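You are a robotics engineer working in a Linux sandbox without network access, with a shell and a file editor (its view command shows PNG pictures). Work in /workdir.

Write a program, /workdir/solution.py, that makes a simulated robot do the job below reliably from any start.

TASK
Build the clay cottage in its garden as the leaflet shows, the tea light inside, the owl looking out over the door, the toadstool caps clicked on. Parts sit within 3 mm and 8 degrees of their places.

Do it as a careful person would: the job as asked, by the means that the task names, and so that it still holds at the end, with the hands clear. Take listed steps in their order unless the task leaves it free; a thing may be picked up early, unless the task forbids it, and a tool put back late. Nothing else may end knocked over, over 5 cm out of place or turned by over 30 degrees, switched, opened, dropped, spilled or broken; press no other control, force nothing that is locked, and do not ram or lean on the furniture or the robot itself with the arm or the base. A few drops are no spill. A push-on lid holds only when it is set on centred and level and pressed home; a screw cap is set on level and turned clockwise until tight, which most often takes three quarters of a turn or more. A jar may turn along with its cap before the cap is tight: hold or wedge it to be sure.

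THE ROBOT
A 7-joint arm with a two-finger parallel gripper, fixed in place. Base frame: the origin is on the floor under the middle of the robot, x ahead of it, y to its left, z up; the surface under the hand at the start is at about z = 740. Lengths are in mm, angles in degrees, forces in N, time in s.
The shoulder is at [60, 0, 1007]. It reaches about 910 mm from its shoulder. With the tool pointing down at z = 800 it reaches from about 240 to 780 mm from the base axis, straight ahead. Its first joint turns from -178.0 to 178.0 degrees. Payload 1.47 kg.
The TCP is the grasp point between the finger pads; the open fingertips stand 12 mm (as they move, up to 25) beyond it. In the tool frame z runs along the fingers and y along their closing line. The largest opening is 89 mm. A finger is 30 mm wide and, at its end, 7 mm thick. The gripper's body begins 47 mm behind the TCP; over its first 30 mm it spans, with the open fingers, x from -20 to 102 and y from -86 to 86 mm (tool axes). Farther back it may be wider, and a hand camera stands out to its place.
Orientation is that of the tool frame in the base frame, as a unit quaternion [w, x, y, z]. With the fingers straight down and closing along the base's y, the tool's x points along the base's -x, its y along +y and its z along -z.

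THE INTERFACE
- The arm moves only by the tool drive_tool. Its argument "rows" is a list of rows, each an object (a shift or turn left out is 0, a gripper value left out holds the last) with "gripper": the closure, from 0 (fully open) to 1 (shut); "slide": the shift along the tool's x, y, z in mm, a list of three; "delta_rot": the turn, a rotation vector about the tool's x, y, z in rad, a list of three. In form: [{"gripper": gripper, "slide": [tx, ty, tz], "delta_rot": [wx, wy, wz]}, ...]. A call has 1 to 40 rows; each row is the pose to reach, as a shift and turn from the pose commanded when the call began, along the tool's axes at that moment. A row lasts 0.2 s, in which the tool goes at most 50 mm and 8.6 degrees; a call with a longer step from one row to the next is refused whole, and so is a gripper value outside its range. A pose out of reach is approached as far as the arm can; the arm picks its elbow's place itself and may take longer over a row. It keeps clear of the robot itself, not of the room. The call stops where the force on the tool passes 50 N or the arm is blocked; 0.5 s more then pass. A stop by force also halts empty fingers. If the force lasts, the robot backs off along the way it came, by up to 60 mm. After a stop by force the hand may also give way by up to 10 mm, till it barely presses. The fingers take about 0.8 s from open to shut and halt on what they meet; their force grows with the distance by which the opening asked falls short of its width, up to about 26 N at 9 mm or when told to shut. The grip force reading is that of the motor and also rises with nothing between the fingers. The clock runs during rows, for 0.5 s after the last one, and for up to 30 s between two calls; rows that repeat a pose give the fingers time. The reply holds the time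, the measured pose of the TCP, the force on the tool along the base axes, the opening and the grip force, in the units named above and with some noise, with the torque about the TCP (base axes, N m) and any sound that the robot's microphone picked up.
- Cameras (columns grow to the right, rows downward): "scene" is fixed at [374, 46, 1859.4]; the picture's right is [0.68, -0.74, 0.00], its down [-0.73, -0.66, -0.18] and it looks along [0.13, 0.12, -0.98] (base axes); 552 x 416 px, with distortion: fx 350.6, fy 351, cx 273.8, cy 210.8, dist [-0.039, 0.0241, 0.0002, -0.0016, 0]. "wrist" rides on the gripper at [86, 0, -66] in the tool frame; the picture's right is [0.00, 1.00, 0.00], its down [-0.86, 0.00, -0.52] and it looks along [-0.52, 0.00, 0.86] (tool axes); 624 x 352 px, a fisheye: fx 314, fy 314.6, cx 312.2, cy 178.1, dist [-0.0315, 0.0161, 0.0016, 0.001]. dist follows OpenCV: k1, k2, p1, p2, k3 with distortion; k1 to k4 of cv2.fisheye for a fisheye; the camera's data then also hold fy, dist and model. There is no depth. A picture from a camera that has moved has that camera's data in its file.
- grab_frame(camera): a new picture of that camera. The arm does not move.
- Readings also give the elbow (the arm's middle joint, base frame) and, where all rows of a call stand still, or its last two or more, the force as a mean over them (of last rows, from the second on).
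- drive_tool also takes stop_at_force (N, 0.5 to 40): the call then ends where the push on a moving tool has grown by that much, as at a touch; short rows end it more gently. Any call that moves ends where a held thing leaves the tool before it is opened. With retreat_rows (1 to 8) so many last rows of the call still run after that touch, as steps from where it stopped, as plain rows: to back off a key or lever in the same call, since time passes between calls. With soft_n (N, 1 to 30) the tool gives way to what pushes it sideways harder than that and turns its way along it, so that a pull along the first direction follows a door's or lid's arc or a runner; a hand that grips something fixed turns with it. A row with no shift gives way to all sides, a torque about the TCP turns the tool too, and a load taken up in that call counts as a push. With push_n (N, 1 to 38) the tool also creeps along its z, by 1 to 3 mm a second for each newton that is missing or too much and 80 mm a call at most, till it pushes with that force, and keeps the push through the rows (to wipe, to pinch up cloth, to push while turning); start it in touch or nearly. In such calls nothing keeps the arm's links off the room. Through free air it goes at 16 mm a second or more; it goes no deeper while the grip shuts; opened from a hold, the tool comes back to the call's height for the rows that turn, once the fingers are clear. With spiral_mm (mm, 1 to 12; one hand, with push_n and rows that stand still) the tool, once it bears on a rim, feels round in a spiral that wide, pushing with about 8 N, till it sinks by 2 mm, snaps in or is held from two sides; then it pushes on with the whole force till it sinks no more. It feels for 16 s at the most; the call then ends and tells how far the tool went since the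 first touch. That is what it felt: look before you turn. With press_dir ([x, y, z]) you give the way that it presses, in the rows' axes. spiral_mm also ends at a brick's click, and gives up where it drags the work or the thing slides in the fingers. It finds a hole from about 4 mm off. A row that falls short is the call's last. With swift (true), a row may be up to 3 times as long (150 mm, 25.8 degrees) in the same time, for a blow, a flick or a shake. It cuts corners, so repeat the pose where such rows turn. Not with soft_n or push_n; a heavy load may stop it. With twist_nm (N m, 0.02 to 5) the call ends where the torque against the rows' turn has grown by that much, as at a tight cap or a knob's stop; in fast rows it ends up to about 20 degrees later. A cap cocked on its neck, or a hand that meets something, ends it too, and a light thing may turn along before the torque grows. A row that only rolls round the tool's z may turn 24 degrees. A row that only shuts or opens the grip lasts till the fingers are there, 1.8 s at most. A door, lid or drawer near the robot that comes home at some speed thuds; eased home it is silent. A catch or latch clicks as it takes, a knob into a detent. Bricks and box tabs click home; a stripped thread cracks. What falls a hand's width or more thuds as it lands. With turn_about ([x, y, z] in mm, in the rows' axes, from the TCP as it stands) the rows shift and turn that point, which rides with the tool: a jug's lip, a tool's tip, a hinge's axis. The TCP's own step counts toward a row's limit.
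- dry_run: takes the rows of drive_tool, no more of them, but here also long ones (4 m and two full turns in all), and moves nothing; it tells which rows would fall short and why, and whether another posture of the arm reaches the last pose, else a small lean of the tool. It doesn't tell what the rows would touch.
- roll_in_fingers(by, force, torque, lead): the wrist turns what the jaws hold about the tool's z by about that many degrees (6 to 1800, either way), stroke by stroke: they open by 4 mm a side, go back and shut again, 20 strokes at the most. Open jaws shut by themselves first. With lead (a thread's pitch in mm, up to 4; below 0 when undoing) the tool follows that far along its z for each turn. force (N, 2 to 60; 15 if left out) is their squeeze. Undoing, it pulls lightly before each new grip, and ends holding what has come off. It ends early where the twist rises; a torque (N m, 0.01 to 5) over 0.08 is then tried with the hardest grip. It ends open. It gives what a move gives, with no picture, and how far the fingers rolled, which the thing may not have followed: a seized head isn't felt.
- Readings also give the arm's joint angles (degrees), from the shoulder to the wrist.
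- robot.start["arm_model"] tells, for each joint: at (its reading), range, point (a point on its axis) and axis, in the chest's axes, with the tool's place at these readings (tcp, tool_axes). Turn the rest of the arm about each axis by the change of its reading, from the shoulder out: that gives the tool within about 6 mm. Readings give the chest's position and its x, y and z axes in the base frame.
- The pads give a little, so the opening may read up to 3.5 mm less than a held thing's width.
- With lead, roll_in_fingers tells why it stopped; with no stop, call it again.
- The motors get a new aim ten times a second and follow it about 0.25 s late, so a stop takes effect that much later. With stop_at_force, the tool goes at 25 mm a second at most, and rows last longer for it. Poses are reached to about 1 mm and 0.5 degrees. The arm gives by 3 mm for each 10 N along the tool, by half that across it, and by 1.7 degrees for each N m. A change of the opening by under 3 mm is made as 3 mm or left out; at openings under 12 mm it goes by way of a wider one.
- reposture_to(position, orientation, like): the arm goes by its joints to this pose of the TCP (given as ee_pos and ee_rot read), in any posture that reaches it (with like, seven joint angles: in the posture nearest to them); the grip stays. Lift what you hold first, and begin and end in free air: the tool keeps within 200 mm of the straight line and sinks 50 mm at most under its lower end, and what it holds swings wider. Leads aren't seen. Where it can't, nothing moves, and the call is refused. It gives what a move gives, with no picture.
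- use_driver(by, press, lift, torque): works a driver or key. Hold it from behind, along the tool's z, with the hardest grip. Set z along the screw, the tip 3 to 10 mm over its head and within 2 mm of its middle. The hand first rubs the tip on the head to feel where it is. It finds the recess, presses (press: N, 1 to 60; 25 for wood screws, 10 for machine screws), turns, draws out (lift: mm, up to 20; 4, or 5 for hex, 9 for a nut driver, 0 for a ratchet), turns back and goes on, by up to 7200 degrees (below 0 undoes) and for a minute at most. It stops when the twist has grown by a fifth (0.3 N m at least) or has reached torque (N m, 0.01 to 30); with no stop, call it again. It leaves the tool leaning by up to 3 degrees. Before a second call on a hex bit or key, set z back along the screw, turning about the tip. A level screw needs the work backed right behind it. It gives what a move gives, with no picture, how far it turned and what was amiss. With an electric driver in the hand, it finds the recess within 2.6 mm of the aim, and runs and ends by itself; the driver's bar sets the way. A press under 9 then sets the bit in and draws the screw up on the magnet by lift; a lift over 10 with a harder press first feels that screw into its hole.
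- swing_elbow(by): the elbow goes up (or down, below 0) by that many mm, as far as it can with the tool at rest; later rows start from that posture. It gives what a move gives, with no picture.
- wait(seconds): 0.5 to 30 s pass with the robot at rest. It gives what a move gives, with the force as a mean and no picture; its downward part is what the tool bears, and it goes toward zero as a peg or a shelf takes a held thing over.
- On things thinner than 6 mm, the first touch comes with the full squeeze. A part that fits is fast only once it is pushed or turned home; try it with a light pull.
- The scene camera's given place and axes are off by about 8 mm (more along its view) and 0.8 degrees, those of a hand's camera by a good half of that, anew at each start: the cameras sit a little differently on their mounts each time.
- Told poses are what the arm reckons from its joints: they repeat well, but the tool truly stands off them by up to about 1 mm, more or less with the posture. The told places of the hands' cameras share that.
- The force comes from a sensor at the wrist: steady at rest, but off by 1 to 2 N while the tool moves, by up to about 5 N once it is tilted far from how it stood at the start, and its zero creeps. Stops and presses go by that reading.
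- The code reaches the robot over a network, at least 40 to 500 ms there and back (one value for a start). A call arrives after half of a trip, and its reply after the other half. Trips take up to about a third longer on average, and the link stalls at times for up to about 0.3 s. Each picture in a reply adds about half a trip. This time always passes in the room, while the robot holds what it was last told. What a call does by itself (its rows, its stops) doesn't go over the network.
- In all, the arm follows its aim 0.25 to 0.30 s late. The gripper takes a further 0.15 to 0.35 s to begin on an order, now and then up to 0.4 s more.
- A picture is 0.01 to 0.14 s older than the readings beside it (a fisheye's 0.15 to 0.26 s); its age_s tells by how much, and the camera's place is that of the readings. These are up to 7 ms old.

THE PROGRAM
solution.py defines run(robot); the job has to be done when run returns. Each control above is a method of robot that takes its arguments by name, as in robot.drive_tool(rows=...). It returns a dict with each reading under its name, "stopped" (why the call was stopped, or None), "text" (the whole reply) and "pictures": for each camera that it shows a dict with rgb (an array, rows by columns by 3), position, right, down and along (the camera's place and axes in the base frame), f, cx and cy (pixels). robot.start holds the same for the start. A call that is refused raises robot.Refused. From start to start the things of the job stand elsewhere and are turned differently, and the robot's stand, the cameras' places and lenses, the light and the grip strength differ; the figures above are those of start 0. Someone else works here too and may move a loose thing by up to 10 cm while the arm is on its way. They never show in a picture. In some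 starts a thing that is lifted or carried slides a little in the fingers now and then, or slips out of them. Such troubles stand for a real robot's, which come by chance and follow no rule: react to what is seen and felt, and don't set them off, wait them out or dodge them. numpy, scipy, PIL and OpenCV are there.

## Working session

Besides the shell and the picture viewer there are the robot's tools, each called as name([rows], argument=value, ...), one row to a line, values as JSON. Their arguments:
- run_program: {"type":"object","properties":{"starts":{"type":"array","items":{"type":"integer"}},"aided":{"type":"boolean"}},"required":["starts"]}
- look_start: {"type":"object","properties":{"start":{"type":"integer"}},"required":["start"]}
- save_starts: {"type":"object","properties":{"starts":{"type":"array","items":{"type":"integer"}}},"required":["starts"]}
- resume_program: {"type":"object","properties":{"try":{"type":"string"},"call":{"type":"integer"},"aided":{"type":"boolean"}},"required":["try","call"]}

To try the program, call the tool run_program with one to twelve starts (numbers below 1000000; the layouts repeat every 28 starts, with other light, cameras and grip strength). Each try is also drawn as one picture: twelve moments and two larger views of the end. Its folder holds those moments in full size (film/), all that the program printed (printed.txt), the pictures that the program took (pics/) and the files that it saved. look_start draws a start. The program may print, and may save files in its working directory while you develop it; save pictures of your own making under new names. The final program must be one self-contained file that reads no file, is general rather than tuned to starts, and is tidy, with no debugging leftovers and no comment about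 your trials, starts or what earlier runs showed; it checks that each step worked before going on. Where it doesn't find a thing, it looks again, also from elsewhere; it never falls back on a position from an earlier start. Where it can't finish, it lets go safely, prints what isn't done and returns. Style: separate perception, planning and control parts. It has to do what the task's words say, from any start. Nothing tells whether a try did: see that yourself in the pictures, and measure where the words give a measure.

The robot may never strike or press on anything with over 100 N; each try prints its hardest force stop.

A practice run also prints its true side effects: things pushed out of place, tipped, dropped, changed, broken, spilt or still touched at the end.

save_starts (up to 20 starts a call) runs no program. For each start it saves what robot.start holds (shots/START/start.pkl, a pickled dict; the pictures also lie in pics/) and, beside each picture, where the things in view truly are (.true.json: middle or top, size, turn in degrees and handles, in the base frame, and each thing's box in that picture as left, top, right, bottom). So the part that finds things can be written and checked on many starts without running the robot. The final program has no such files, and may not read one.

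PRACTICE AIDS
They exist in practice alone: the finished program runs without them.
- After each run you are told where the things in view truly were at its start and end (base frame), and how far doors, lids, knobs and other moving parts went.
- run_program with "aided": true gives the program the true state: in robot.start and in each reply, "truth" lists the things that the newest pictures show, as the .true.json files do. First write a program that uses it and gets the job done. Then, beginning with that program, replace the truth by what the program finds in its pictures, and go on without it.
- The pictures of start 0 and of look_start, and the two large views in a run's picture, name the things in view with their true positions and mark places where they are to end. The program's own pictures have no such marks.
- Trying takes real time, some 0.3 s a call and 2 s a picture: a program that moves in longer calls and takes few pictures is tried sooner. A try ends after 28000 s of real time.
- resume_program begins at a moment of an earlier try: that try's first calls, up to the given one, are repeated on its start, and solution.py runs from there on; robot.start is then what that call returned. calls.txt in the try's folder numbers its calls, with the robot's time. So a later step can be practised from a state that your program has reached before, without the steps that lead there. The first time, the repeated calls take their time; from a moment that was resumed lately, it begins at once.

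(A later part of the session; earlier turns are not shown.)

run_program(starts=[121,122,123,124,125,126,127,128], aided=true)

```text
start 121: the program ran to its end; ended at 1004 s after 412 calls; force stops 0; side effects: none; picture: runs/018_start121/film.png
truly, at the start (base frame, mm): garden plate middle [435.0, 321.0, 780.0], turned -45.0 degrees; electric tea light middle [349.0, 211.0, 758.0], turned 25.0 degrees; cottage door middle [292.0, 444.0, 773.0], turned -39.0 degrees; doorway gable middle [392.0, 567.0, 802.0], turned -39.0 degrees; cottage side wall middle [324.0, 484.0, 782.0], turned -39.0 degrees; window gable middle [425.0, 607.0, 802.0], turned -39.0 degrees; cottage side wall middle [357.0, 524.0, 782.0], turned -39.0 degrees; cottage roof middle [619.0, 379.0, 783.0], turned 43.0 degrees; chimney middle [605.0, 11.0, 759.0], turned -4.0 degrees; chimney pot middle [428.0, 115.0, 748.0], turned -166.0 degrees; little owl middle [825.0, 97.0, 759.0], turned 107.0 degrees; large fir tier middle [163.0, 390.0, 750.0], turned 154.0 degrees; medium fir tier middle [189.0, 692.0, 750.0], turned -5.0 degrees; small fir tier middle [277.0, 623.0, 757.0], turned 156.0 degrees; picket fence middle [398.0, 151.0, 759.0], turned 24.0 degrees; picket fence middle [728.0, 112.0, 759.0], turned 102.0 degrees
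truly, at the end (base frame, mm): garden plate middle [436.0, 321.0, 780.0], turned -45.0 degrees; cottage door middle [394.0, 338.0, 771.0], turned -45.0 degrees; doorway gable middle [395.0, 340.0, 800.0], turned -45.0 degrees; cottage roof middle [424.0, 369.0, 841.0], turned 135.0 degrees; chimney middle [450.0, 394.0, 894.0], turned 45.0 degrees; chimney pot middle [450.0, 395.0, 913.0], turned -70.0 degrees; little owl middle [399.0, 343.0, 894.0], turned -46.0 degrees; large fir tier middle [516.0, 300.0, 780.0], turned 22.0 degrees; medium fir tier middle [516.0, 299.0, 800.0], turned -51.0 degrees; small fir tier middle [516.0, 300.0, 827.0], turned 150.0 degrees; picket fence middle [342.0, 311.0, 763.0], turned -45.0 degrees; picket fence middle [403.0, 249.0, 763.0], turned 135.0 degrees; toadstool cap middle [493.0, 243.0, 781.0], turned 14.0 degrees; toadstool cap middle [457.0, 269.0, 781.0], turned -146.0 degrees
The cottage and its garden are built.

start 122: the program ran to its end; ended at 462 s after 169 calls; force stops 0; side effects: ct side is still touched; picture: runs/018_start122/film.png
truly, at the start (base frame, mm): garden plate middle [577.0, 63.0, 780.0], turned 106.0 degrees; electric tea light middle [466.0, -306.0, 758.0], turned -15.0 degrees; cottage door middle [460.0, 323.0, 773.0], turned -96.0 degrees; doorway gable middle [618.0, 306.0, 802.0], turned -96.0 degrees; cottage side wall middle [512.0, 317.0, 782.0], turned -96.0 degrees; window gable middle [670.0, 300.0, 802.0], turned -96.0 degrees; cottage side wall middle [564.0, 312.0, 782.0], turned -96.0 degrees; cottage roof middle [628.0, -240.0, 783.0], turned -51.0 degrees; chimney middle [475.0, -231.0, 759.0], turned 132.0 degrees; chimney pot middle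 [481.0, -386.0, 748.0], turned -167.0 degrees; little owl middle [469.0, -137.0, 759.0], turned -36.0 degrees; large fir tier middle [340.0, 139.0, 750.0], turned 18.0 degrees; medium fir tier middle [372.0, 531.0, 750.0], turned -122.0 degrees; small fir tier middle [719.0, 395.0, 757.0], turned 171.0 degrees; picket fence middle [462.0, -476.0, 759.0], turned 5.0 degrees; picket fence middle [332.0, -200.0, 759.0], turned 53.0 degrees
truly, at the end (base frame, mm): garden plate middle [577.0, 64.0, 780.0], turned 106.0 degrees; electric tea light middle [566.0, 16.0, 762.0], turned 16.0 degrees; cottage door middle [606.0, 29.0, 771.0], turned 106.0 degrees; doorway gable middle [604.0, 27.0, 800.0], turned 107.0 degrees; cottage side wall middle [577.0, -22.0, 780.0], turned -164.0 degrees; window gable middle [528.0, 5.0, 800.0], turned -73.0 degrees; cottage side wall middle [567.0, 311.0, 791.0], turned -96.0 degrees; cottage roof middle [628.0, -240.0, 783.0], turned -51.0 degrees; chimney middle [475.0, -231.0, 759.0], turned 132.0 degrees; chimney pot middle [481.0, -386.0, 748.0], turned -167.0 degrees; little owl middle [469.0, -137.0, 759.0], turned -36.0 degrees; large fir tier middle [340.0, 139.0, 750.0], turned 18.0 degrees; medium fir tier middle [372.0, 531.0, 750.0], turned -122.0 degrees; small fir tier middle [719.0, 395.0, 757.0], turned 171.0 degrees; picket fence middle [462.0, -476.0, 759.0], turned 5.0 degrees; picket fence middle [332.0, -200.0, 759.0], turned 53.0 degrees
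k()
    ~~~~~~~~~~~~~^^
  File "solution.py", line 1705, in put_back
    self.put(load.origin, load.support, *[RACK_DEPTH * bool(load.support)] * 2)
    ~~~~~~~~^^^^^^^^^^^^^^^^^^^^^^^^^^^^^^^^^^^^^^^^^^^^^^^^^^^^^^^^^^^^^^^^^^^
  File "solution.py", line 1647, in put
    self.insert(target, depth + HOVER, ledge)
    ~~~~~~~~~~~^^^^^^^^^^^^^^^^^^^^^^^^^^^^^^
  File "solution.py", line 1681, in insert
    note("gauge", round(slide, 1), "APPLIED" * (abs(slide) > 2))
                                   ~~~~~~~~~~^~~~~~~~~~~~~~~~~~
TypeError: can't multiply sequence by non-int of type 'numpy.bool'

start 123: the program ran to its end; ended at 308 s after 121 calls; force stops 0; side effects: none; picture: runs/018_start123/film.png
truly, at the start (base frame, mm): garden plate middle [569.0, 290.0, 780.0], turned -92.0 degrees; electric tea light middle [677.0, 115.0, 758.0], turned -53.0 degrees; cottage door middle [275.0, 449.0, 773.0], turned -65.0 degrees; doorway gable middle [418.0, 517.0, 802.0], turned -65.0 degrees; cottage side wall middle [322.0, 471.0, 782.0], turned -65.0 degrees; window gable middle [465.0, 539.0, 802.0], turned -65.0 degrees; cottage side wall middle [369.0, 493.0, 782.0], turned -65.0 degrees; cottage roof middle [857.0, 202.0, 783.0], turned 64.0 degrees; chimney middle [753.0, -42.0, 759.0], turned 85.0 degrees; chimney pot middle [513.0, 32.0, 748.0], turned -118.0 degrees; little owl middle [743.0, 139.0, 759.0], turned 77.0 degrees; large fir tier middle [188.0, 534.0, 750.0], turned -166.0 degrees; medium fir tier middle [286.0, 669.0, 750.0], turned 108.0 degrees; small fir tier middle [198.0, 697.0, 757.0], turned -129.0 degrees; picket fence middle [804.0, 87.0, 759.0], turned 123.0 degrees; picket fence middle [577.0, 18.0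, 759.0], turned 129.0 degrees
truly, at the end (base frame, mm): garden plate middle [569.0, 290.0, 780.0], turned -92.0 degrees; electric tea light middle [594.0, 331.0, 762.0], turned -41.0 degrees; cottage door middle [552.0, 333.0, 771.0], turned -92.0 degrees; doorway gable middle [555.0, 333.0, 800.0], turned -92.0 degrees; cottage side wall middle [322.0, 471.0, 782.0], turned -65.0 degrees; window gable middle [465.0, 539.0, 802.0], turned -65.0 degrees; cottage side wall middle [369.0, 493.0, 782.0], turned -65.0 degrees; cottage roof middle [857.0, 202.0, 783.0], turned 64.0 degrees; chimney middle [753.0, -42.0, 759.0], turned 85.0 degrees; chimney pot middle [513.0, 32.0, 748.0], turned -118.0 degrees; little owl middle [743.0, 139.0, 759.0], turned 77.0 degrees; large fir tier middle [188.0, 534.0, 750.0], turned -166.0 degrees; medium fir tier middle [286.0, 669.0, 750.0], turned 108.0 degrees; small fir tier middle [198.0, 697.0, 757.0], turned -129.0 degrees; picket fence middle [804.0, 87.0, 759.0], turned 123.0 degrees; picket fence middle [577.0, 18.0, 759.0], turned 129.0 degrees
.py", line 1568, in fill
    self.fetch(seat)
    ~~~~~~~~~~^^^^^^
  File "solution.py", line 1598, in fetch
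    self.put(transfer.target, host, seat.depth, seat.ledge)
    ~~~~~~~~^^^^^^^^^^^^^^^^^^^^^^^^^^^^^^^^^^^^^^^^^^^^^^^
  File "solution.py", line 1647, in put
    self.insert(target, depth + HOVER, ledge)
    ~~~~~~~~~~~^^^^^^^^^^^^^^^^^^^^^^^^^^^^^^
  File "solution.py", line 1681, in insert
    note("gauge", round(slide, 1), "APPLIED" * (abs(slide) > 2))
                                   ~~~~~~~~~~^~~~~~~~~~~~~~~~~~
TypeError: can't multiply sequence by non-int of type 'numpy.bool'

start 124: the program ran to its end; ended at 1111 s after 437 calls; force stops 1, the hardest at 50 N; side effects: none; picture: runs/018_start124/film.png
truly, at the start (base frame, mm): garden plate middle [330.0, 523.0, 780.0], turned 136.0 degrees; electric tea light middle [199.0, 400.0, 758.0], turned 0.0 degrees; cottage door middle [126.0, 621.0, 773.0], turned -48.0 degrees; doorway gable middle [244.0, 727.0, 802.0], turned -48.0 degrees; cottage side wall middle [164.0, 656.0, 782.0], turned -48.0 degrees; window gable middle [283.0, 761.0, 802.0], turned -48.0 degrees; cottage side wall middle [203.0, 690.0, 782.0], turned -48.0 degrees; cottage roof middle [502.0, 301.0, 783.0], turned 165.0 degrees; chimney middle [562.0, 479.0, 759.0], turned 68.0 degrees; chimney pot middle [430.0, 196.0, 748.0], turned 15.0 degrees; little owl middle [687.0, 152.0, 759.0], turned 26.0 degrees; large fir tier middle [163.0, 804.0, 750.0], turned -44.0 degrees; medium fir tier middle [137.0, 512.0, 750.0], turned 52.0 degrees; small fir tier middle [53.0, 695.0, 757.0], turned -30.0 degrees; picket fence middle [497.0, 129.0, 759.0], turned -24.0 degrees; picket fence middle [617.0, 167.0, 759.0], turned -146.0 degrees
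truly, at the end (base frame, mm): garden plate middle [330.0, 523.0, 780.0], turned 136.0 degrees; window gable middle [317.0, 448.0, 800.0], turned -44.0 degrees; cottage roof middle [344.0, 476.0, 841.0], turned 136.0 degrees; chimney middle [319.0, 449.0, 894.0], turned 136.0 degrees; chimney pot middle [319.0, 449.0, 913.0], turned 45.0 degrees; little owl middle [369.0, 502.0, 894.0], turned 136.0 degrees; large fir tier middle [249.0, 542.0, 780.0], turned -133.0 degrees; medium fir tier middle [248.0, 543.0, 800.0], turned 43.0 degrees; small fir tier middle [249.0, 542.0, 827.0], turned -59.0 degrees; picket fence middle [423.0, 536.0, 763.0], turned -44.0 degrees; picket fence middle [361.0, 596.0, 763.0], turned -44.0 degrees; toadstool cap middle [308.0, 575.0, 781.0], turned -127.0 degrees; toadstool cap middle [270.0, 599.0, 781.0], turned -168.0 degrees
owl: the owl is not where it was
The cottage and its garden are built.

start 125: the program ran to its end; ended at 208 s after 82 calls; force stops 0; side effects: none; picture: runs/018_start125/film.png
truly, at the start (base frame, mm): garden plate middle [452.0, 337.0, 780.0], turned -32.0 degrees; electric tea light middle [549.0, 80.0, 758.0], turned 95.0 degrees; cottage door middle [220.0, 406.0, 773.0], turned -32.0 degrees; doorway gable middle [305.0, 540.0, 802.0], turned -32.0 degrees; cottage side wall middle [248.0, 450.0, 782.0], turned -32.0 degrees; window gable middle [333.0, 583.0, 802.0], turned -32.0 degrees; cottage side wall middle [276.0, 494.0, 782.0], turned -32.0 degrees; cottage roof middle [667.0, 187.0, 783.0], turned -101.0 degrees; chimney middle [724.0, 74.0, 759.0], turned -110.0 degrees; chimney pot middle [512.0, 28.0, 748.0], turned -96.0 degrees; little owl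 middle [534.0, -45.0, 759.0], turned 100.0 degrees; large fir tier middle [112.0, 604.0, 750.0], turned 139.0 degrees; medium fir tier middle [61.0, 546.0, 750.0], turned -88.0 degrees; small fir tier middle [-6.0, 598.0, 757.0], turned -38.0 degrees; picket fence middle [689.0, -104.0, 759.0], turned -94.0 degrees; picket fence middle [510.0, 138.0, 759.0], turned -132.0 degrees
truly, at the end (base frame, mm): garden plate middle [452.0, 337.0, 780.0], turned -32.0 degrees; electric tea light middle [430.0, 380.0, 762.0], turned 133.0 degrees; cottage door middle [220.0, 406.0, 773.0], turned -33.0 degrees; doorway gable middle [305.0, 540.0, 802.0], turned -32.0 degrees; cottage side wall middle [248.0, 450.0, 782.0], turned -32.0 degrees; window gable middle [333.0, 583.0, 802.0], turned -32.0 degrees; cottage side wall middle [276.0, 494.0, 782.0], turned -32.0 degrees; cottage roof middle [667.0, 187.0, 783.0], turned -101.0 degrees; chimney middle [724.0, 74.0, 759.0], turned -110.0 degrees; chimney pot middle [512.0, 28.0, 748.0], turned -96.0 degrees; little owl middle [534.0, -45.0, 759.0], turned 100.0 degrees; large fir tier middle [112.0, 604.0, 750.0], turned 139.0 degrees; medium fir tier middle [61.0, 546.0, 750.0], turned -88.0 degrees; small fir tier middle [-6.0, 598.0, 757.0], turned -38.0 degrees; picket fence middle [689.0, -104.0, 759.0], turned -94.0 degrees; picket fence middle [510.0, 138.0, 759.0], turned -132.0 degrees
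.py", line 1568, in fill
    self.fetch(seat)
    ~~~~~~~~~~^^^^^^
  File "solution.py", line 1598, in fetch
    self.put(transfer.target, host, seat.depth, seat.ledge)
    ~~~~~~~~^^^^^^^^^^^^^^^^^^^^^^^^^^^^^^^^^^^^^^^^^^^^^^^
  File "solution.py", line 1647, in put
    self.insert(target, depth + HOVER, ledge)
    ~~~~~~~~~~~^^^^^^^^^^^^^^^^^^^^^^^^^^^^^^
  File "solution.py", line 1681, in insert
    note("gauge", round(slide, 1), "APPLIED" * (abs(slide) > 2))
                                   ~~~~~~~~~~^~~~~~~~~~~~~~~~~~
TypeError: can't multiply sequence by non-int of type 'numpy.bool'

start 126: the program ran to its end; ended at 1030 s after 455 calls; force stops 0; side effects: none; picture: runs/018_start126/film.png
truly, at the start (base frame, mm): garden plate middle [499.0, 114.0, 780.0], turned -119.0 degrees; electric tea light middle [379.0, -87.0, 758.0], turned 37.0 degrees; cottage door middle [346.0, 333.0, 773.0], turned -85.0 degrees; doorway gable middle [504.0, 346.0, 802.0], turned -85.0 degrees; cottage side wall middle [398.0, 337.0, 782.0], turned -85.0 degrees; window gable middle [556.0, 350.0, 802.0], turned -85.0 degrees; cottage side wall middle [449.0, 342.0, 782.0], turned -85.0 degrees; cottage roof middle [566.0, -136.0, 783.0], turned -85.0 degrees; chimney middle [646.0, -295.0, 759.0], turned 66.0 degrees; chimney pot middle [277.0, -174.0, 748.0], turned 167.0 degrees; little owl middle [460.0, -324.0, 759.0], turned 69.0 degrees; large fir tier middle [255.0, 356.0, 750.0], turned 34.0 degrees; medium fir tier middle [480.0, 476.0, 750.0], turned 132.0 degrees; small fir tier middle [378.0, 443.0, 757.0], turned 169.0 degrees; picket fence middle [384.0, -196.0, 759.0], turned 0.0 degrees; picket fence middle [322.0,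 -115.0, 759.0], turned 92.0 degrees
truly, at the end (base frame, mm): garden plate middle [500.0, 114.0, 780.0], turned -119.0 degrees; cottage door middle [505.0, 160.0, 771.0], turned -119.0 degrees; doorway gable middle [507.0, 158.0, 800.0], turned -119.0 degrees; cottage roof middle [542.0, 139.0, 841.0], turned -119.0 degrees; chimney middle [574.0, 121.0, 894.0], turned 151.0 degrees; chimney pot middle [574.0, 120.0, 913.0], turned -133.0 degrees; little owl middle [511.0, 156.0, 894.0], turned -120.0 degrees; large fir tier middle [501.0, 31.0, 780.0], turned -142.0 degrees; medium fir tier middle [501.0, 31.0, 800.0], turned 85.0 degrees; small fir tier middle [501.0, 31.0, 827.0], turned 130.0 degrees; picket fence middle [464.0, 201.0, 763.0], turned -119.0 degrees; picket fence middle [422.0, 126.0, 763.0], turned -119.0 degrees; toadstool cap middle [440.0, 38.0, 781.0], turned -175.0 degrees; toadstool cap middle [455.0, 80.0, 781.0], turned -174.0 degrees; slab holder middle [449.0, 342.0, 747.0], turned -85.0 degrees; cottage leaflet middle [783.0, 89.0, 873.0], turned -96.0 degrees
fence: it is not to be seen
fence: it is not to be seen
fence: it is not to be seen
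The cottage and its garden are built.

start 127: the program ran to its end; ended at 945 s after 413 calls; force stops 0; side effects: none; picture: runs/018_start127/film.png
truly, at the start (base frame, mm): garden plate middle [444.0, 369.0, 780.0], turned -39.0 degrees; electric tea light middle [279.0, 194.0, 758.0], turned -25.0 degrees; cottage door middle [154.0, 401.0, 773.0], turned -49.0 degrees; doorway gable middle [274.0, 504.0, 802.0], turned -49.0 degrees; cottage side wall middle [193.0, 435.0, 782.0], turned -49.0 degrees; window gable middle [313.0, 538.0, 802.0], turned -49.0 degrees; cottage side wall middle [232.0, 469.0, 782.0], turned -49.0 degrees; cottage roof middle [629.0, 187.0, 783.0], turned -36.0 degrees; chimney middle [756.0, 127.0, 759.0], turned 51.0 degrees; chimney pot middle [731.0, 82.0, 748.0], turned 92.0 degrees; little owl middle [697.0, 277.0, 759.0], turned 82.0 degrees; large fir tier middle [132.0, 651.0, 750.0], turned 142.0 degrees; medium fir tier middle [251.0, 727.0, 750.0], turned 4.0 degrees; small fir tier middle [232.0, 318.0, 757.0], turned 29.0 degrees; picket fence middle [436.0, 120.0, 759.0], turned 38.0 degrees; picket fence middle [561.0, -23.0, 759.0], turned 43.0 degrees
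truly, at the end (base frame, mm): garden plate middle [444.0, 369.0, 780.0], turned -39.0 degrees; cottage door middle [400.0, 382.0, 771.0], turned 141.0 degrees; doorway gable middle [402.0, 383.0, 800.0], turned -39.0 degrees; cottage roof middle [426.0, 414.0, 841.0], turned -39.0 degrees; chimney middle [450.0, 442.0, 894.0], turned 51.0 degrees; chimney pot middle [450.0, 442.0, 913.0], turned 128.0 degrees; little owl middle [404.0, 386.0, 894.0], turned -36.0 degrees; large fir tier middle [526.0, 356.0, 780.0], turned 0.0 degrees; medium fir tier middle [527.0, 357.0, 800.0], turned -41.0 degrees; small fir tier middle [527.0, 357.0, 827.0], turned 24.0 degrees; picket fence middle [436.0, 120.0, 759.0], turned 38.0 degrees; picket fence middle [561.0, -22.0, 759.0], turned 42.0 degrees; toadstool cap middle [470.0, 320.0, 781.0], turned 37.0 degrees; toadstool cap middle [510.0, 298.0, 781.0], turned 102.0 degrees
tea light: the tea light is not where it was
.py", line 1568, in fill
    self.fetch(seat)
    ~~~~~~~~~~^^^^^^
  File "solution.py", line 1598, in fetch
    self.put(transfer.target, host, seat.depth, seat.ledge)
    ~~~~~~~~^^^^^^^^^^^^^^^^^^^^^^^^^^^^^^^^^^^^^^^^^^^^^^^
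  File "solution.py", line 1647, in put
    self.insert(target, depth + HOVER, ledge)
    ~~~~~~~~~~~^^^^^^^^^^^^^^^^^^^^^^^^^^^^^^
  File "solution.py", line 1681, in insert
    note("gauge", round(slide, 1), "APPLIED" * (abs(slide) > 2))
                                   ~~~~~~~~~~^~~~~~~~~~~~~~~~~~
TypeError: can't multiply sequence by non-int of type 'numpy.bool'

start 128: the program ran to its end; ended at 961 s after 411 calls; force stops 0; side effects: none; picture: runs/018_start128/film.png
truly, at the start (base frame, mm): garden plate middle [412.0, 231.0, 780.0], turned -37.0 degrees; electric tea light middle [681.0, -53.0, 758.0], turned -61.0 degrees; cottage door middle [191.0, 346.0, 773.0], turned -34.0 degrees; doorway gable middle [279.0, 478.0, 802.0], turned -34.0 degrees; cottage side wall middle [220.0, 389.0, 782.0], turned -34.0 degrees; window gable middle [308.0, 521.0, 802.0], turned -34.0 degrees; cottage side wall middle [249.0, 432.0, 782.0], turned -34.0 degrees; cottage roof middle [683.0, 119.0, 783.0], turned -156.0 degrees; chimney middle [475.0, 24.0, 759.0], turned 143.0 degrees; chimney pot middle [337.0, 91.0, 748.0], turned 151.0 degrees; little owl middle [593.0, -34.0, 759.0], turned -11.0 degrees; large fir tier middle [348.0, 608.0, 750.0], turned 129.0 degrees; medium fir tier middle [419.0, 508.0, 750.0], turned -179.0 degrees; small fir tier middle [232.0, 621.0, 757.0], turned 2.0 degrees; picket fence middle [800.0, 35.0, 759.0], turned -119.0 degrees; picket fence middle [628.0, -153.0, 759.0], turned 160.0 degrees
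truly, at the end (base frame, mm): garden plate middle [413.0, 231.0, 780.0], turned -36.0 degrees; cottage door middle [368.0, 241.0, 771.0], turned 143.0 degrees; doorway gable middle [370.0, 243.0, 800.0], turned -37.0 degrees; cottage roof middle [392.0, 274.0, 841.0], turned -36.0 degrees; chimney middle [414.0, 302.0, 894.0], turned -127.0 degrees; chimney pot middle [414.0, 301.0, 913.0], turned 164.0 degrees; little owl middle [371.0, 244.0, 894.0], turned -37.0 degrees; large fir tier middle [496.0, 221.0, 780.0], turned 16.0 degrees; medium fir tier middle [496.0, 222.0, 800.0], turned 129.0 degrees; small fir tier middle [496.0, 222.0, 827.0], turned -19.0 degrees; picket fence middle [390.0, 155.0, 763.0], turned -37.0 degrees; picket fence middle [322.0, 205.0, 763.0], turned -37.0 degrees; toadstool cap middle [441.0, 182.0, 781.0], turned -55.0 degrees; toadstool cap middle [481.0, 162.0, 781.0], turned -35.0 degrees
The cottage and its garden are built.
```

```bash
cd /workdir && ls && ls src dev && wc -l src/*.py && cat dev/mk.sh && cat dev/hook.py
```

```text
dev
pics
runs
shots
solution.py
src
start0
v
dev:
base.py
base2.py
cal5.pkl
cam_tmp.py
col.py
ex1.py
ex2.py
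ex3.py
extra.py
hook.py
leaf.py
lib.py
m2a.py
m2b.py
m_fing.py
m_plate.py
m_rack.py
m_small.py
m_small2.py
mk.sh
mod.py
mod2.py
mont.py
probe.py
q1.py
q2.py
q3.py
q4.py
q5.py
q6.py
q7.py
rl.py
sm.py
t2.py
t3.py
t4.py
t_find.py
t_find2.py
t_plan.py

src:
a_geometry.py
b_kit.py
c_vision.py
d_search.py
e_planning.py
f_control.py
  158 src/a_geometry.py
  197 src/b_kit.py
  294 src/c_vision.py
  215 src/d_search.py
  314 src/e_planning.py
  572 src/f_control.py
 1750 total
#!/bin/bash
cd /workdir && cat src/*.py dev/hook.py > solution.py && python3 -c "import ast;ast.parse(open('solution.py').read())"


# ---- development hooks (not part of the final program)
import pickle as _pickle, time as _time, traceback as _tb
np.set_printoptions(precision=2, suppress=True, linewidth=200)
_LOG = {"views": [], "fits": [], "moves": []}
_OUT = open("notes.txt", "w")
_STATE = {"calls": 0, "t": 0}
def note(*a):
    print("[%d]" % _STATE["calls"], *a, file=_OUT, flush=True)
class _Spy:
    def __init__(self, robot):
        self._r = robot; self.start = robot.start; self.Refused = robot.Refused
    def __getattr__(self, name):
        f = getattr(self._r, name)
        def call(**k):
            o = f(**k); _STATE["calls"] += 1
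            if name == "grab_frame":
                _LOG["views"].append(dict(o["pictures"]["wrist"], truth=o.get("truth"), call=_STATE["calls"]))
            else:
                _LOG["moves"].append((_STATE["calls"], name, k, {x: y for x, y in o.items() if x not in ("pictures", "truth")}))
            return o
        return call
_fit_body = fit_body
_view = Camera.view
def _v(self):
    v = _view(self); v.index = len(_LOG["views"]) - 1
    _LOG["views"][-1].update(opening=self.arm.opening, tool=self.arm.pose.copy(), correction=self.correction.copy()); return v
Camera.view = _v
def fit_body(views, body, others, sigmas, spans=None, frame=None):
    f = _fit_body(views, body, others, sigmas, spans, frame)
    if len(views) == 1:
        _LOG["fits"].append(dict(view=views[0].index, name=body.name, pose=body.pose, others=[(o.name, o.pose) for o in others],
                                 hand=[(o.name, o.pose) for o in views[0].hand[1:]], sigmas=sigmas, spans=spans, frame=frame, fit=f.pose, score=f.score, count=f.count))
    return f
_run = run
def run(robot):
    t = _time.process_time()
    try:
        _run(_Spy(robot))
    except Exception:
        note(_tb.format_exc()); print(_tb.format_exc()[-600:])
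    finally:
        note("cpu %.0f s" % (_time.process_time() - t))
        _pickle.dump(_LOG, open("log.pkl", "wb"))
```

```bash
cd /workdir && cat src/f_control.py
```

```text
# ======================================================================================
# Control: the arm, the camera, and moving about among the things.
# ======================================================================================


class Trouble(Exception):
    """Something did not go as planned."""


class OutOfReach(Trouble):
    """The arm fell short of a pose."""


class Arm:
    """Moves the tool to poses in the base frame and keeps the latest readings.

    Rows count from the commanded pose, which is never told: it is reckoned here as aim.
    """

    LAG = np.array([0.8, 0.8, 0.8, 0.33, 0.33, 0.33])

    def __init__(self, robot):
        self.robot = robot
        self._read(robot.start)
        self.aim = self.pose

    def _read(self, reply):
        self.pose = shift(*reply["ee_pos"])
        self.pose[:3, :3] = Rotation.from_quat(np.roll(reply["ee_rot"], -1)).as_matrix()
        self.opening, self.joints, self.stopped = reply["opening"], reply["joint angles"], reply["stopped"]
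        self.heard, self.fell_short = reply.get("heard", ""), "out of reach" in reply["text"]
        self.force = np.array(reply["force"], float)

    def _call(self, control, **arguments):
        try:
            self._read(control(**arguments))
        except self.robot.Refused as refusal:
            raise Trouble(f"a move was refused ({refusal})") from None

    def _reckon(self, poses):
        aim = poses[-1]
        if self.stopped:
            aim = min(poses, key=lambda pose: np.linalg.norm(difference(pose, self.pose)))
            way = unit(poses[-1][:3, 3] - poses[len(poses) // 2 - 1][:3, 3])
            aim = shift(*way * (way @ (self.pose - aim)[:3, 3])) @ aim
        lag = difference(aim, self.pose)
        self.aim = aim @ step(lag - np.clip(lag * (0.9, 0.9, 0.9, 1, 1, 1), -self.LAG, self.LAG))

    def drive(self, poses, opening=None, **options):
        """Runs one row for each pose; tells whether nothing stopped them."""
        for first in range(0, len(poses), 40):
            rows, some = [], poses[first:first + 40]
            for pose in some:
                delta = difference(self.aim, pose)
                rows.append({"slide": delta[:3].tolist(), "delta_rot": np.radians(delta[3:]).tolist()})
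                if opening is not None:
                    rows[-1]["gripper"] = float(np.clip(1 - opening / 89, 0, 1))
            self._call(self.robot.drive_tool, rows=rows, **options)
            self._reckon([self.aim] + some)
            if self.stopped:
                return False
            if self.fell_short and np.abs(difference(some[-1], self.pose)).max() > 3:
                raise OutOfReach("the arm fell short")
        return True

    def follow(self, path, speed=40.0, opening=None):
        poses = timed([self.aim] + list(path), speed)
        if not self.drive(poses + poses[-1:] * 2, opening):
            raise Trouble(f"the arm was stopped ({self.stopped})")

    def lift(self, height, speed):
        self.follow(rise(self.aim, self.aim[2, 3] + height)[1:], speed)

    def sink(self, goal, point, speed, force):
        """Feels its way straight down until a point that rides with the tool is where it would be at goal.

        Tells whether it touched something on the way.
        """
        x, y, z = apply(goal, point) - self.pose[:3, :3] @ point - self.aim[:3, 3]
        heights = np.r_[0, np.linspace(0, z, int(abs(z) / speed) + 2), z]
        return not self.drive([shift(x, y, height) @ self.aim for height in heights], stop_at_force=force)

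    def set_opening(self, opening):
        self.drive([self.aim] * 2, opening)

    def reposture(self, pose, joints):
        orientation = np.roll(Rotation.from_matrix(pose[:3, :3]).as_quat(), 1)
        self._call(self.robot.reposture_to, position=pose[:3, 3].tolist(), orientation=orientation.tolist(),
                   like=[float(angle) for angle in joints])
        self._reckon([pose])


class Camera:
    """The camera on the hand, with what has been learnt about its mount and its colours."""

    def __init__(self, robot, arm):
        self.robot, self.arm = robot, arm
        self.mount = inverse(arm.pose) @ View(robot.start["pictures"]["wrist"]).told
        self.correction, self.table = np.eye(4), tone_of(TABLE_COLOUR)

    def view(self):
        view = View(self.robot.grab_frame(camera="wrist")["pictures"]["wrist"], self.correction)
        self.arm.pose = view.told @ inverse(self.mount)
        fingers = Shape(*[(part, HOLE) for part in finger_solids(self.arm.opening)], spacing=50)
        view.hand = [Body("fingers", fingers, self.arm.pose)]
        return view

    def maps(self, views):
        return [ColourMap(view, self.table) for view in views]


class World:
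    """What stands on the table, as far as it is known, and which seats have their parts."""

    def __init__(self):
        self.standing, self.seated = [], {}

    def bodies(self, *apart):
        return [body for thing in self.standing for body in thing.with_riders() if body not in apart]

    def named(self, name):
        return next((body for body in self.bodies() if body.name == name), None)

    def loose(self, name):
        return [body for body in self.bodies(*self.seated.values()) if body.name == name]

    def missing(self, name):
        return sum(seat.name == name and seat not in self.seated for seat in SEATS) - len(self.loose(name))

    def support(self, part):
        """The body on which a part stands; None for the table."""
        return next((body for body in self.bodies() if part in body.riders), None)

    def add(self, part, support=None):
        (support.riders if support else self.standing).append(part)

    def remove(self, part):
        support = self.support(part)
        (support.riders if support else self.standing).remove(part)

    def terrain(self, *apart):
        return Terrain(self.bodies(*apart))


class Pilot:
    """Brings the hand, and the body that it holds in the tool frame, from place to place without a touch."""

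    REST_RADIUS, REST_HEIGHT, MOST_WINDING = 400.0, 1110.0, 35.0

    def __init__(self, arm, camera, world):
        self.arm, self.camera, self.world = arm, camera, world
        self.held = None

    def _points(self, opening):
        points = hand_points(round(max(self.arm.opening, opening or 0)))
        return np.vstack([points, apply(self.held.pose, self.held.shape.points)]) if self.held else points

    def _fly(self, goal, opening):
        legs = plan_route(self.arm.aim, self.arm.joints[6], goal, self.world.terrain(), self._points(opening))
        if legs is None:
            raise Trouble("there is no clear way")
        for leg, new_opening in zip(legs, (None, opening, opening)):
            if np.abs(difference(leg[0], leg[-1])).max() > 0.5 or len(leg) > 2:
                self.arm.follow(leg[1:], opening=new_opening)

    def travel(self, goal, opening=None):
        try:
            self._fly(goal, opening)
        except OutOfReach:
            self.rest()
            self._fly(goal, opening)

    def rest(self):
        """Goes up and back from the work, into a plain posture."""
        with contextlib.suppress(OutOfReach):
            self.arm.lift(max(self.REST_HEIGHT - self.arm.aim[2, 3], 1), 40.0)
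        azimuth, twist = azimuth_of(self.arm.aim[:3, 3]), np.clip(self.arm.joints[6], -120, 120)
        self.arm.reposture(from_polar(azimuth, self.REST_RADIUS, self.REST_HEIGHT, 0, 0, twist),
                           [azimuth, 0, 0, 100, 0, 80, twist])

    def unwind(self):
        """The arm's spare joint winds up as it works, and would bring the others to their stops."""
        if abs(self.arm.joints[2]) > self.MOST_WINDING:
            self.rest()

    def look_at(self, point, distance, like=None, opening=None):
        like = self.arm.aim if like is None else like
        pose = plan_look(point, distance, like, self.camera.mount, self.world.terrain(), self._points(opening))
        if pose is None:
            raise Trouble("there is no place to look from")
        self.travel(pose, opening)
        return self.camera.view()


# ======================================================================================
# Control: looking for things, and keeping the world up to date.
# ======================================================================================


class Scout:
    """Decides where to look, and enters what it sees in the world."""

    # Sweeps over the table: the azimuths, the radius, the height and the lean of the tool.
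    SWEEPS = [(range(90, -61, -30), 520, 1130, -31), (range(-75, 106, 30), 600, 1110, -42),
              (range(105, -76, -30), 400, 1110, -18)]
    LIKELY, FOUND, SEEN = 0.3, 0.5, 0.35

    def __init__(self, pilot):
        self.pilot, self.arm, self.camera, self.world = pilot, pilot.arm, pilot.camera, pilot.world
        self.views = []

    def sweep(self, number):
        azimuths, radius, height, lean = self.SWEEPS[number % len(self.SWEEPS)]
        self.views = []
        for azimuth in azimuths:
            self.pilot.travel(from_polar(azimuth, radius, height, 0, lean, 0), FULL_OPENING)
            self.views.append(self.camera.view())

    def survey(self):
        """Finds the plate, learns the camera's true place from it, and then finds everything else."""
        for number in range(len(self.SWEEPS)):
            self.sweep(number)
            found = search(new_body("plate"), self.camera.maps(self.views), [], most=2)
            note("plate", [round(float(s.score), 2) for s in found])
            if found and found[0].score > self.LIKELY:
                break
        else:
            raise Trouble("the garden plate is not to be found")
        plate = found[0].body
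        self.world.add(plate)
        self.camera.table = table_tone(self.views, plate)
        leaflet = search_leaflet(self.camera.maps(self.views), [plate])[0].body
        self.world.add(leaflet)
        self.calibrate(plate)
        found = search_leaflet(self.camera.maps(self.views), [plate])
        note("leaflet", [round(float(s.score), 2) for s in found], found[0].body.pose[:2, 3], yaw_of(found[0].body.pose))
        leaflet.move_to(found[0].body.pose)
        self.find_missing()

    def calibrate(self, plate):
        views = []
        for twist, lean in ((-130, 0), (-65, -25), (0, 0), (65, -25), (130, 0)):
            like = from_polar(azimuth_of(plate.middle), 0, 0, 0, 0, twist) @ turn(y=-lean)
            views.append(self.pilot.look_at(plate.pose[:3, 3], 270, like))
        self.camera.correction, pose = calibrate_camera(views + self.views, plate)
        plate.move_to(pose)
        note("calibration", difference(np.eye(4), self.camera.correction), pose[:3, 3], yaw_of(pose))

    def find_missing(self):
        maps = self.camera.maps(self.views)
        if not self.world.named("rack"):
            rack = new_body("rack")
            rack.riders = [new_body(name, shift(0, slot * RACK_PITCH, RACK_FLOOR)) for name, slot in RACKED]
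            found = search(rack.as_one(), maps, self.world.bodies())
            note("rack", [round(float(s.score), 2) for s in found])
            if found and found[0].score > self.LIKELY:
                rack.move_to(found[0].body.pose)
                self.world.add(rack)
        for name in dict.fromkeys(LOOSE + [name for name, _ in RACKED]):
            count = self.world.missing(name)
            if count > 0:
                found = search(new_body(name), maps, self.world.bodies())
                note(name, [round(float(s.score), 2) for s in found], found[0].body.pose[:2, 3] if found else "")
                for sighting in found[:count]:
                    if sighting.score > self.FOUND:
                        self.world.add(sighting.body)

    def take_stock(self, number):
        """Looks over the table again: forgets what is gone from its place, and finds it anew."""
        self.sweep(number)
        maps = self.camera.maps(self.views)
        for body in list(self.world.standing):
            if body.name == "leaflet" or not showing(body, maps, self.world.bodies(*body.with_riders())):
                continue
            whole, others = body.as_one(), self.world.bodies(*body.with_riders())
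            sighting = confirm(whole, maps, others)
            note("stock", body.name, round(float(sighting.score), 2))
            if sighting.score < self.FOUND and body.name in ("plate", "rack"):
                sighting = max([sighting] + search(whole, maps, others), key=lambda sighting: sighting.score)
            if sighting.score > self.FOUND:
                body.move_to(sighting.body.pose)
            elif body.name not in ("plate", "rack"):
                self.world.remove(body)
        self.find_missing()

    def free_places(self, part):
        """Places near the plate where the table is bare and leaves room for a part and the fingers."""
        plate = self.world.named("plate")
        azimuth = azimuth_of(plate.middle)
        places = np.array([from_polar(azimuth + side, radius, TABLE_Z, 0, 0, 0)[:3, 3]
                           for side in range(-75, 76, 5) for radius in (380, 440, 500, 560)])
        disc = lathe([(share * (part.shape.radius + 35), 0) for share in (0.4, 0.8, 1.2, 1.6, 2)])
        bare = table_plan(self.camera.maps(self.views), lambda m: m.bare, places[:, None] + disc).mean(1)
        room = self.world.terrain(part).room([shift(*place) for place in places], disc + (0, 0, 1))
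        places = places[(bare > 0.8) & (room >= 12)]
        return places[np.argsort(np.linalg.norm(places - part.middle, axis=1))][:6]

    def fit(self, body, view, sigmas, spans=None):
        fit = fit_body([view], body, self.world.bodies(body), sigmas, spans)
        note("  fit", body.name, difference(body.pose, fit.pose), round(fit.score, 2), fit.count)
        return fit

    def follow_up(self, body, view, reach):
        """Corrects a body's place within reach of where it is thought to be; tells whether the view shows it."""
        turning = 0 if SYMMETRY[body.name] == ROUND else min(8.0, 80 * reach / body.shape.radius)
        fit = self.fit(body, view, (reach, reach, 0.1, 0.02, 0.02, turning), (reach, reach, 0, 0, 0, turning))
        if fit.score > self.SEEN:
            body.move_to(fit.pose)
        return fit.score > self.SEEN

    def close_ups(self, part, like, opening):
        """Views of a part from nearby, from one side after the other."""
        for turned in (0, 50, -50):
            yield self.pilot.look_at(part.middle, 130 + part.shape.radius, turn(z=turned) @ like, max(opening, 50))

    def pinpoint(self, part, like, opening):
        """Finds exactly where a part stands, or forgets it if it is gone."""
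        rack = self.world.support(part)
        for view in self.close_ups(part, turn(z=40) @ like if rack else like, opening):
            if not rack:
                if self.follow_up(part, view, 6):
                    return
            elif self.follow_up(rack, view, 5):
                fit = self.fit(part, view, (3, 0.2, 0.02, 0.02, 0.02, 0.05), (8, 0, 0, 0, 0, 0))
                if fit.score > self.SEEN:
                    part.move_to(fit.pose)
                    return
        if not rack:
            self.world.remove(part)
        raise Trouble(f"the {part.name} is not where it was")

    def still_there(self, part):
        return self.fit(part, self.camera.view(), (0.5, 0.5, 0.3, 0.05, 0.05, 0.3)).score > self.SEEN

    def shows_seated(self, part):
        """Whether any of a few close views shows a part in its seat."""
        for view in self.close_ups(part, self.arm.aim, self.arm.opening):
            self.follow_up(self.world.named("plate"), view, 2)
            turning = SYMMETRY[part.name] != ROUND
            self.fit(part, view, (3, 3, 3, 3, 3, 3 * turning), (3, 3, 0, 0, 0, 0))
            fit = self.fit(part, view, (0.3, 0.3, 0.02, 0.02, 0.02, 0.2 * turning))
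            if fit.score > self.SEEN:
                part.move_to(fit.pose)
                return True
        return False


# ======================================================================================
# Control: the work itself.
# ======================================================================================


@dataclass
class Load:
    """A part in the hand: its grip, where it came from, and the opening at which the fingers met it."""
    part: Body
    grip: Grip
    support: Body
    origin: np.ndarray
    opening: float


class Builder:
    """Puts the kit together, part by part."""

    ATTEMPTS, PROBES, HOME, BESIDE = 6, 26, 3.5, 3.5

    def __init__(self, robot):
        self.arm, self.world = Arm(robot), World()
        self.camera = Camera(robot, self.arm)
        self.pilot = Pilot(self.arm, self.camera, self.world)
        self.scout = Scout(self.pilot)
        self.load, self.done = None, []

    def build(self):
        self.scout.survey()
        for seat in SEATS:
            self.fill(seat)
            self.done.append(seat)

    def fill(self, seat):
        for attempt in range(self.ATTEMPTS):
            try:
                if attempt:
                    self.put_back()
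                    self.pilot.rest()
                    self.scout.take_stock(attempt - 1)
                while seat not in self.world.seated:
                    self.fetch(seat)
                self.inspect(seat)
                if seat.clicks:
                    self.click(self.world.seated[seat])
                return
            except Trouble as trouble:
                print(f"{seat.name}: {trouble}")
                note("TROUBLE", trouble)
        raise Trouble(f"the {seat.name} could not be put in its place")

    def fetch(self, seat):
        """Brings a part to its seat or, if no grip suits both ends of that way, to a handier place on the table."""
        host = self.world.named(seat.host)
        target = host.pose @ seat.pose
        plans = []
        for part in self.world.loose(seat.name):
            terrain = self.world.terrain(part)
            tips = (0, 3, -3, 6, -6) if self.world.support(part) else (0,)
            direct = plan_transfer(part, [target], seat.depth, terrain, tips)
            plans.append((direct, part, host))
            if not direct or direct.cost > 2 * STAGING_COST:
                plans.append((plan_staging(part, self.scout.free_places(part), target, seat.depth, terrain, tips), part, None))
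        if not any(transfer for transfer, _, _ in plans):
            raise Trouble("there is no way to grip it" if plans else "it is not to be seen")
        transfer, part, support = min((plan for plan in plans if plan[0]), key=lambda plan: plan[0].cost)
        note("==", part.name, round(transfer.cost, 1), "w", transfer.grip.width, "lean", round(180 - tilt_of(transfer.grip.tool)),
             "tip", transfer.tip, "STAGING" * (support is None), [p[0] and round(float(p[0].cost), 1) for p in plans])
        self.pilot.unwind()
        self.take(part, transfer)
        if support:
            self.put(transfer.target, host, seat.depth, seat.ledge)
            part.move_to(host.pose @ seat.pose)
            self.world.seated[seat] = part
        else:
            self.put(transfer.target)
        self.withdraw(transfer.grip)

    def take(self, part, transfer):
        grip, support = transfer.grip, self.world.support(part)
        part.move_to(transfer.source)
        for _ in range(2):
            self.scout.pinpoint(part, transfer.tool_at(part.pose), transfer.opening)
            tool = transfer.tool_at(part.pose)
            self.pilot.travel(raised(tool, grip.depth + 5), transfer.opening)
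            if self.scout.still_there(part):
                break
        if self.arm.sink(tool, np.zeros(3), 3.0, 4):
            raise Trouble("the fingers met something on their way down")
        self.arm.set_opening(0)
        note("gripped", self.arm.opening, grip.width, self.arm.force, difference(tool, self.arm.pose))
        if abs(self.arm.opening - grip.width) > 3.5:
            self.arm.set_opening(transfer.opening)
            raise Trouble("it is not between the fingers")
        self.world.remove(part)
        self.pilot.held = part.at(step(difference(self.arm.pose, tool) * (1, 0, 1, 0, 1, 0)) @ inverse(grip.tool))
        self.load = Load(part, grip, support, part.pose, self.arm.opening)
        self.arm.lift(12, 4.0)

    def check_hold(self):
        if abs(self.arm.opening - self.load.opening) > 3:
            raise Trouble("it has slipped")

    def aim_at(self, support):
        """Looks past the held part at what it is to sit on."""
        view = self.camera.view()
        view.hand.append(self.pilot.held.at(self.arm.pose @ self.pilot.held.pose))
        base = self.world.named("rack" if support.name == "rack" else "plate")
        if not self.scout.follow_up(base, view, 3):
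            raise Trouble(f"the {base.name} is not where it was")
        if support is not base:
            self.scout.follow_up(support, view, 1)

    def put(self, target, support=None, depth=0.0, ledge=0.0):
        """Sets the held part down at a pose, on the table or into the guides of a support, and opens the fingers."""
        self.pilot.travel(raised(target, depth + HOVER) @ inverse(self.pilot.held.pose))
        if support:
            relative = inverse(support.pose) @ target
            self.aim_at(support)
            target = support.pose @ relative
            self.insert(target, depth + HOVER, ledge)
        else:
            self.touch_down(target, np.eye(4), HOVER)
        self.arm.set_opening(self.load.grip.opening(RELEASE_GAP))
        self.unload(target, support)

    def unload(self, pose, support):
        self.load.part.move_to(pose)
        self.world.add(self.load.part, support)
        self.load = self.pilot.held = None

    def touch_down(self, target, offset, height, force=3.0):
        """Lowers the held part from a height at an offset from a target; gives where it touched, from that target."""
        held = self.pilot.held
        goal = target @ offset @ inverse(held.pose)
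        start = raised(goal, height)
        self.arm.follow([raised(self.arm.aim, max(start[2, 3] - self.arm.aim[2, 3] - 3, 0)), start], 3.0)
        self.arm.sink(raised(goal, -6), held.pose[:3, 3], 1.0, force)
        self.check_hold()
        reached = inverse(target) @ self.arm.pose @ held.pose
        note("lower", difference(np.eye(4), offset)[[0, 1, 5]], difference(np.eye(4), reached), self.arm.force, (self.arm.stopped or "")[:17], self.arm.heard)
        return reached

    def insert(self, target, clear, ledge):
        """Feels for the way in: wherever the part lands on a rim, it is lifted and tried a little aside.

        A part that has slid in the fingers would seem to land on a rim when it is home, so after some misses its
        length is gauged on the ledge beside the seat.
        """
        held = self.pilot.held
        hunt, height = Hunt(held.shape), clear
        for probe in range(self.PROBES):
            if probe % 12 == 2:
                slide = self.touch_down(target, shift(y=self.BESIDE), clear)[2, 3] - ledge
                note("gauge", round(slide, 1), "APPLIED" * (abs(slide) > 2))
                height = ledge + 4
                if abs(slide) > 2:
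                    held.move_to(inverse(self.arm.pose) @ raised(self.arm.pose @ held.pose, -slide))
                    hunt = Hunt(held.shape)
            reached = self.touch_down(target, hunt.likeliest(), height, min(3 + probe / 3, 7))
            if reached[2, 3] < self.HOME:
                return
            if reached[2, 3] < height - 10:
                hunt = Hunt(held.shape)
            height = reached[2, 3] + 4
            hunt.missed_at(reached)
        raise Trouble("it does not go in")

    def withdraw(self, grip):
        self.arm.lift(grip.depth + 5, 8.0)

    def put_back(self):
        """Returns what is in the hand to where it came from; a part that has fallen is first looked for there."""
        load = self.load
        if load:
            self.arm.set_opening(0)
            if self.arm.opening > 2.5:
                load.opening = self.arm.opening
                self.put(load.origin, load.support, *[RACK_DEPTH * bool(load.support)] * 2)
                self.withdraw(load.grip)
            else:
                self.unload(load.origin, load.support)

    def inspect(self, seat):
        part = self.world.seated[seat]
        if not self.scout.shows_seated(part):
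            note("NOT SEEN SEATED")

    def click(self, part):
        """Presses a cap home with the shut fingertips, harder each time, until it is heard to snap."""
        tool = plan_press(part, self.world.terrain(part))
        if tool is None:
            raise Trouble("there is no room to press it")
        self.pilot.travel(raised(tool, HOVER), 0)
        for force in (14, 26, 38):
            self.arm.sink(raised(tool, -18), np.zeros(3), 1.0, force)
            note("press", force, self.arm.heard, self.arm.force, difference(tool, self.arm.pose), self.arm.stopped)
            heard = self.arm.heard
            self.arm.follow([raised(tool, 4)], 3.0)
            if heard:
                return
        raise Trouble("it does not click")

    def stand_clear(self):
        """Lets go of whatever is still held, as low as it will go, and takes the hand away."""
        with contextlib.suppress(Trouble):
            self.put_back()
        with contextlib.suppress(Trouble):
            if self.load:
                self.arm.sink(raised(self.arm.aim, TABLE_Z - self.arm.aim[2, 3]), np.zeros(3), 3.0, 4)
                self.arm.set_opening(self.load.grip.opening(RELEASE_GAP))
            self.pilot.rest()


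def run(robot):
    builder = Builder(robot)
    try:
        builder.build()
    except Trouble as trouble:
        print(f"Stopped: {trouble}. Not done: {', '.join(seat.name for seat in SEATS if seat not in builder.done)}.")
    else:
        print("The cottage and its garden are built.")
    finally:
        builder.stand_clear()
```

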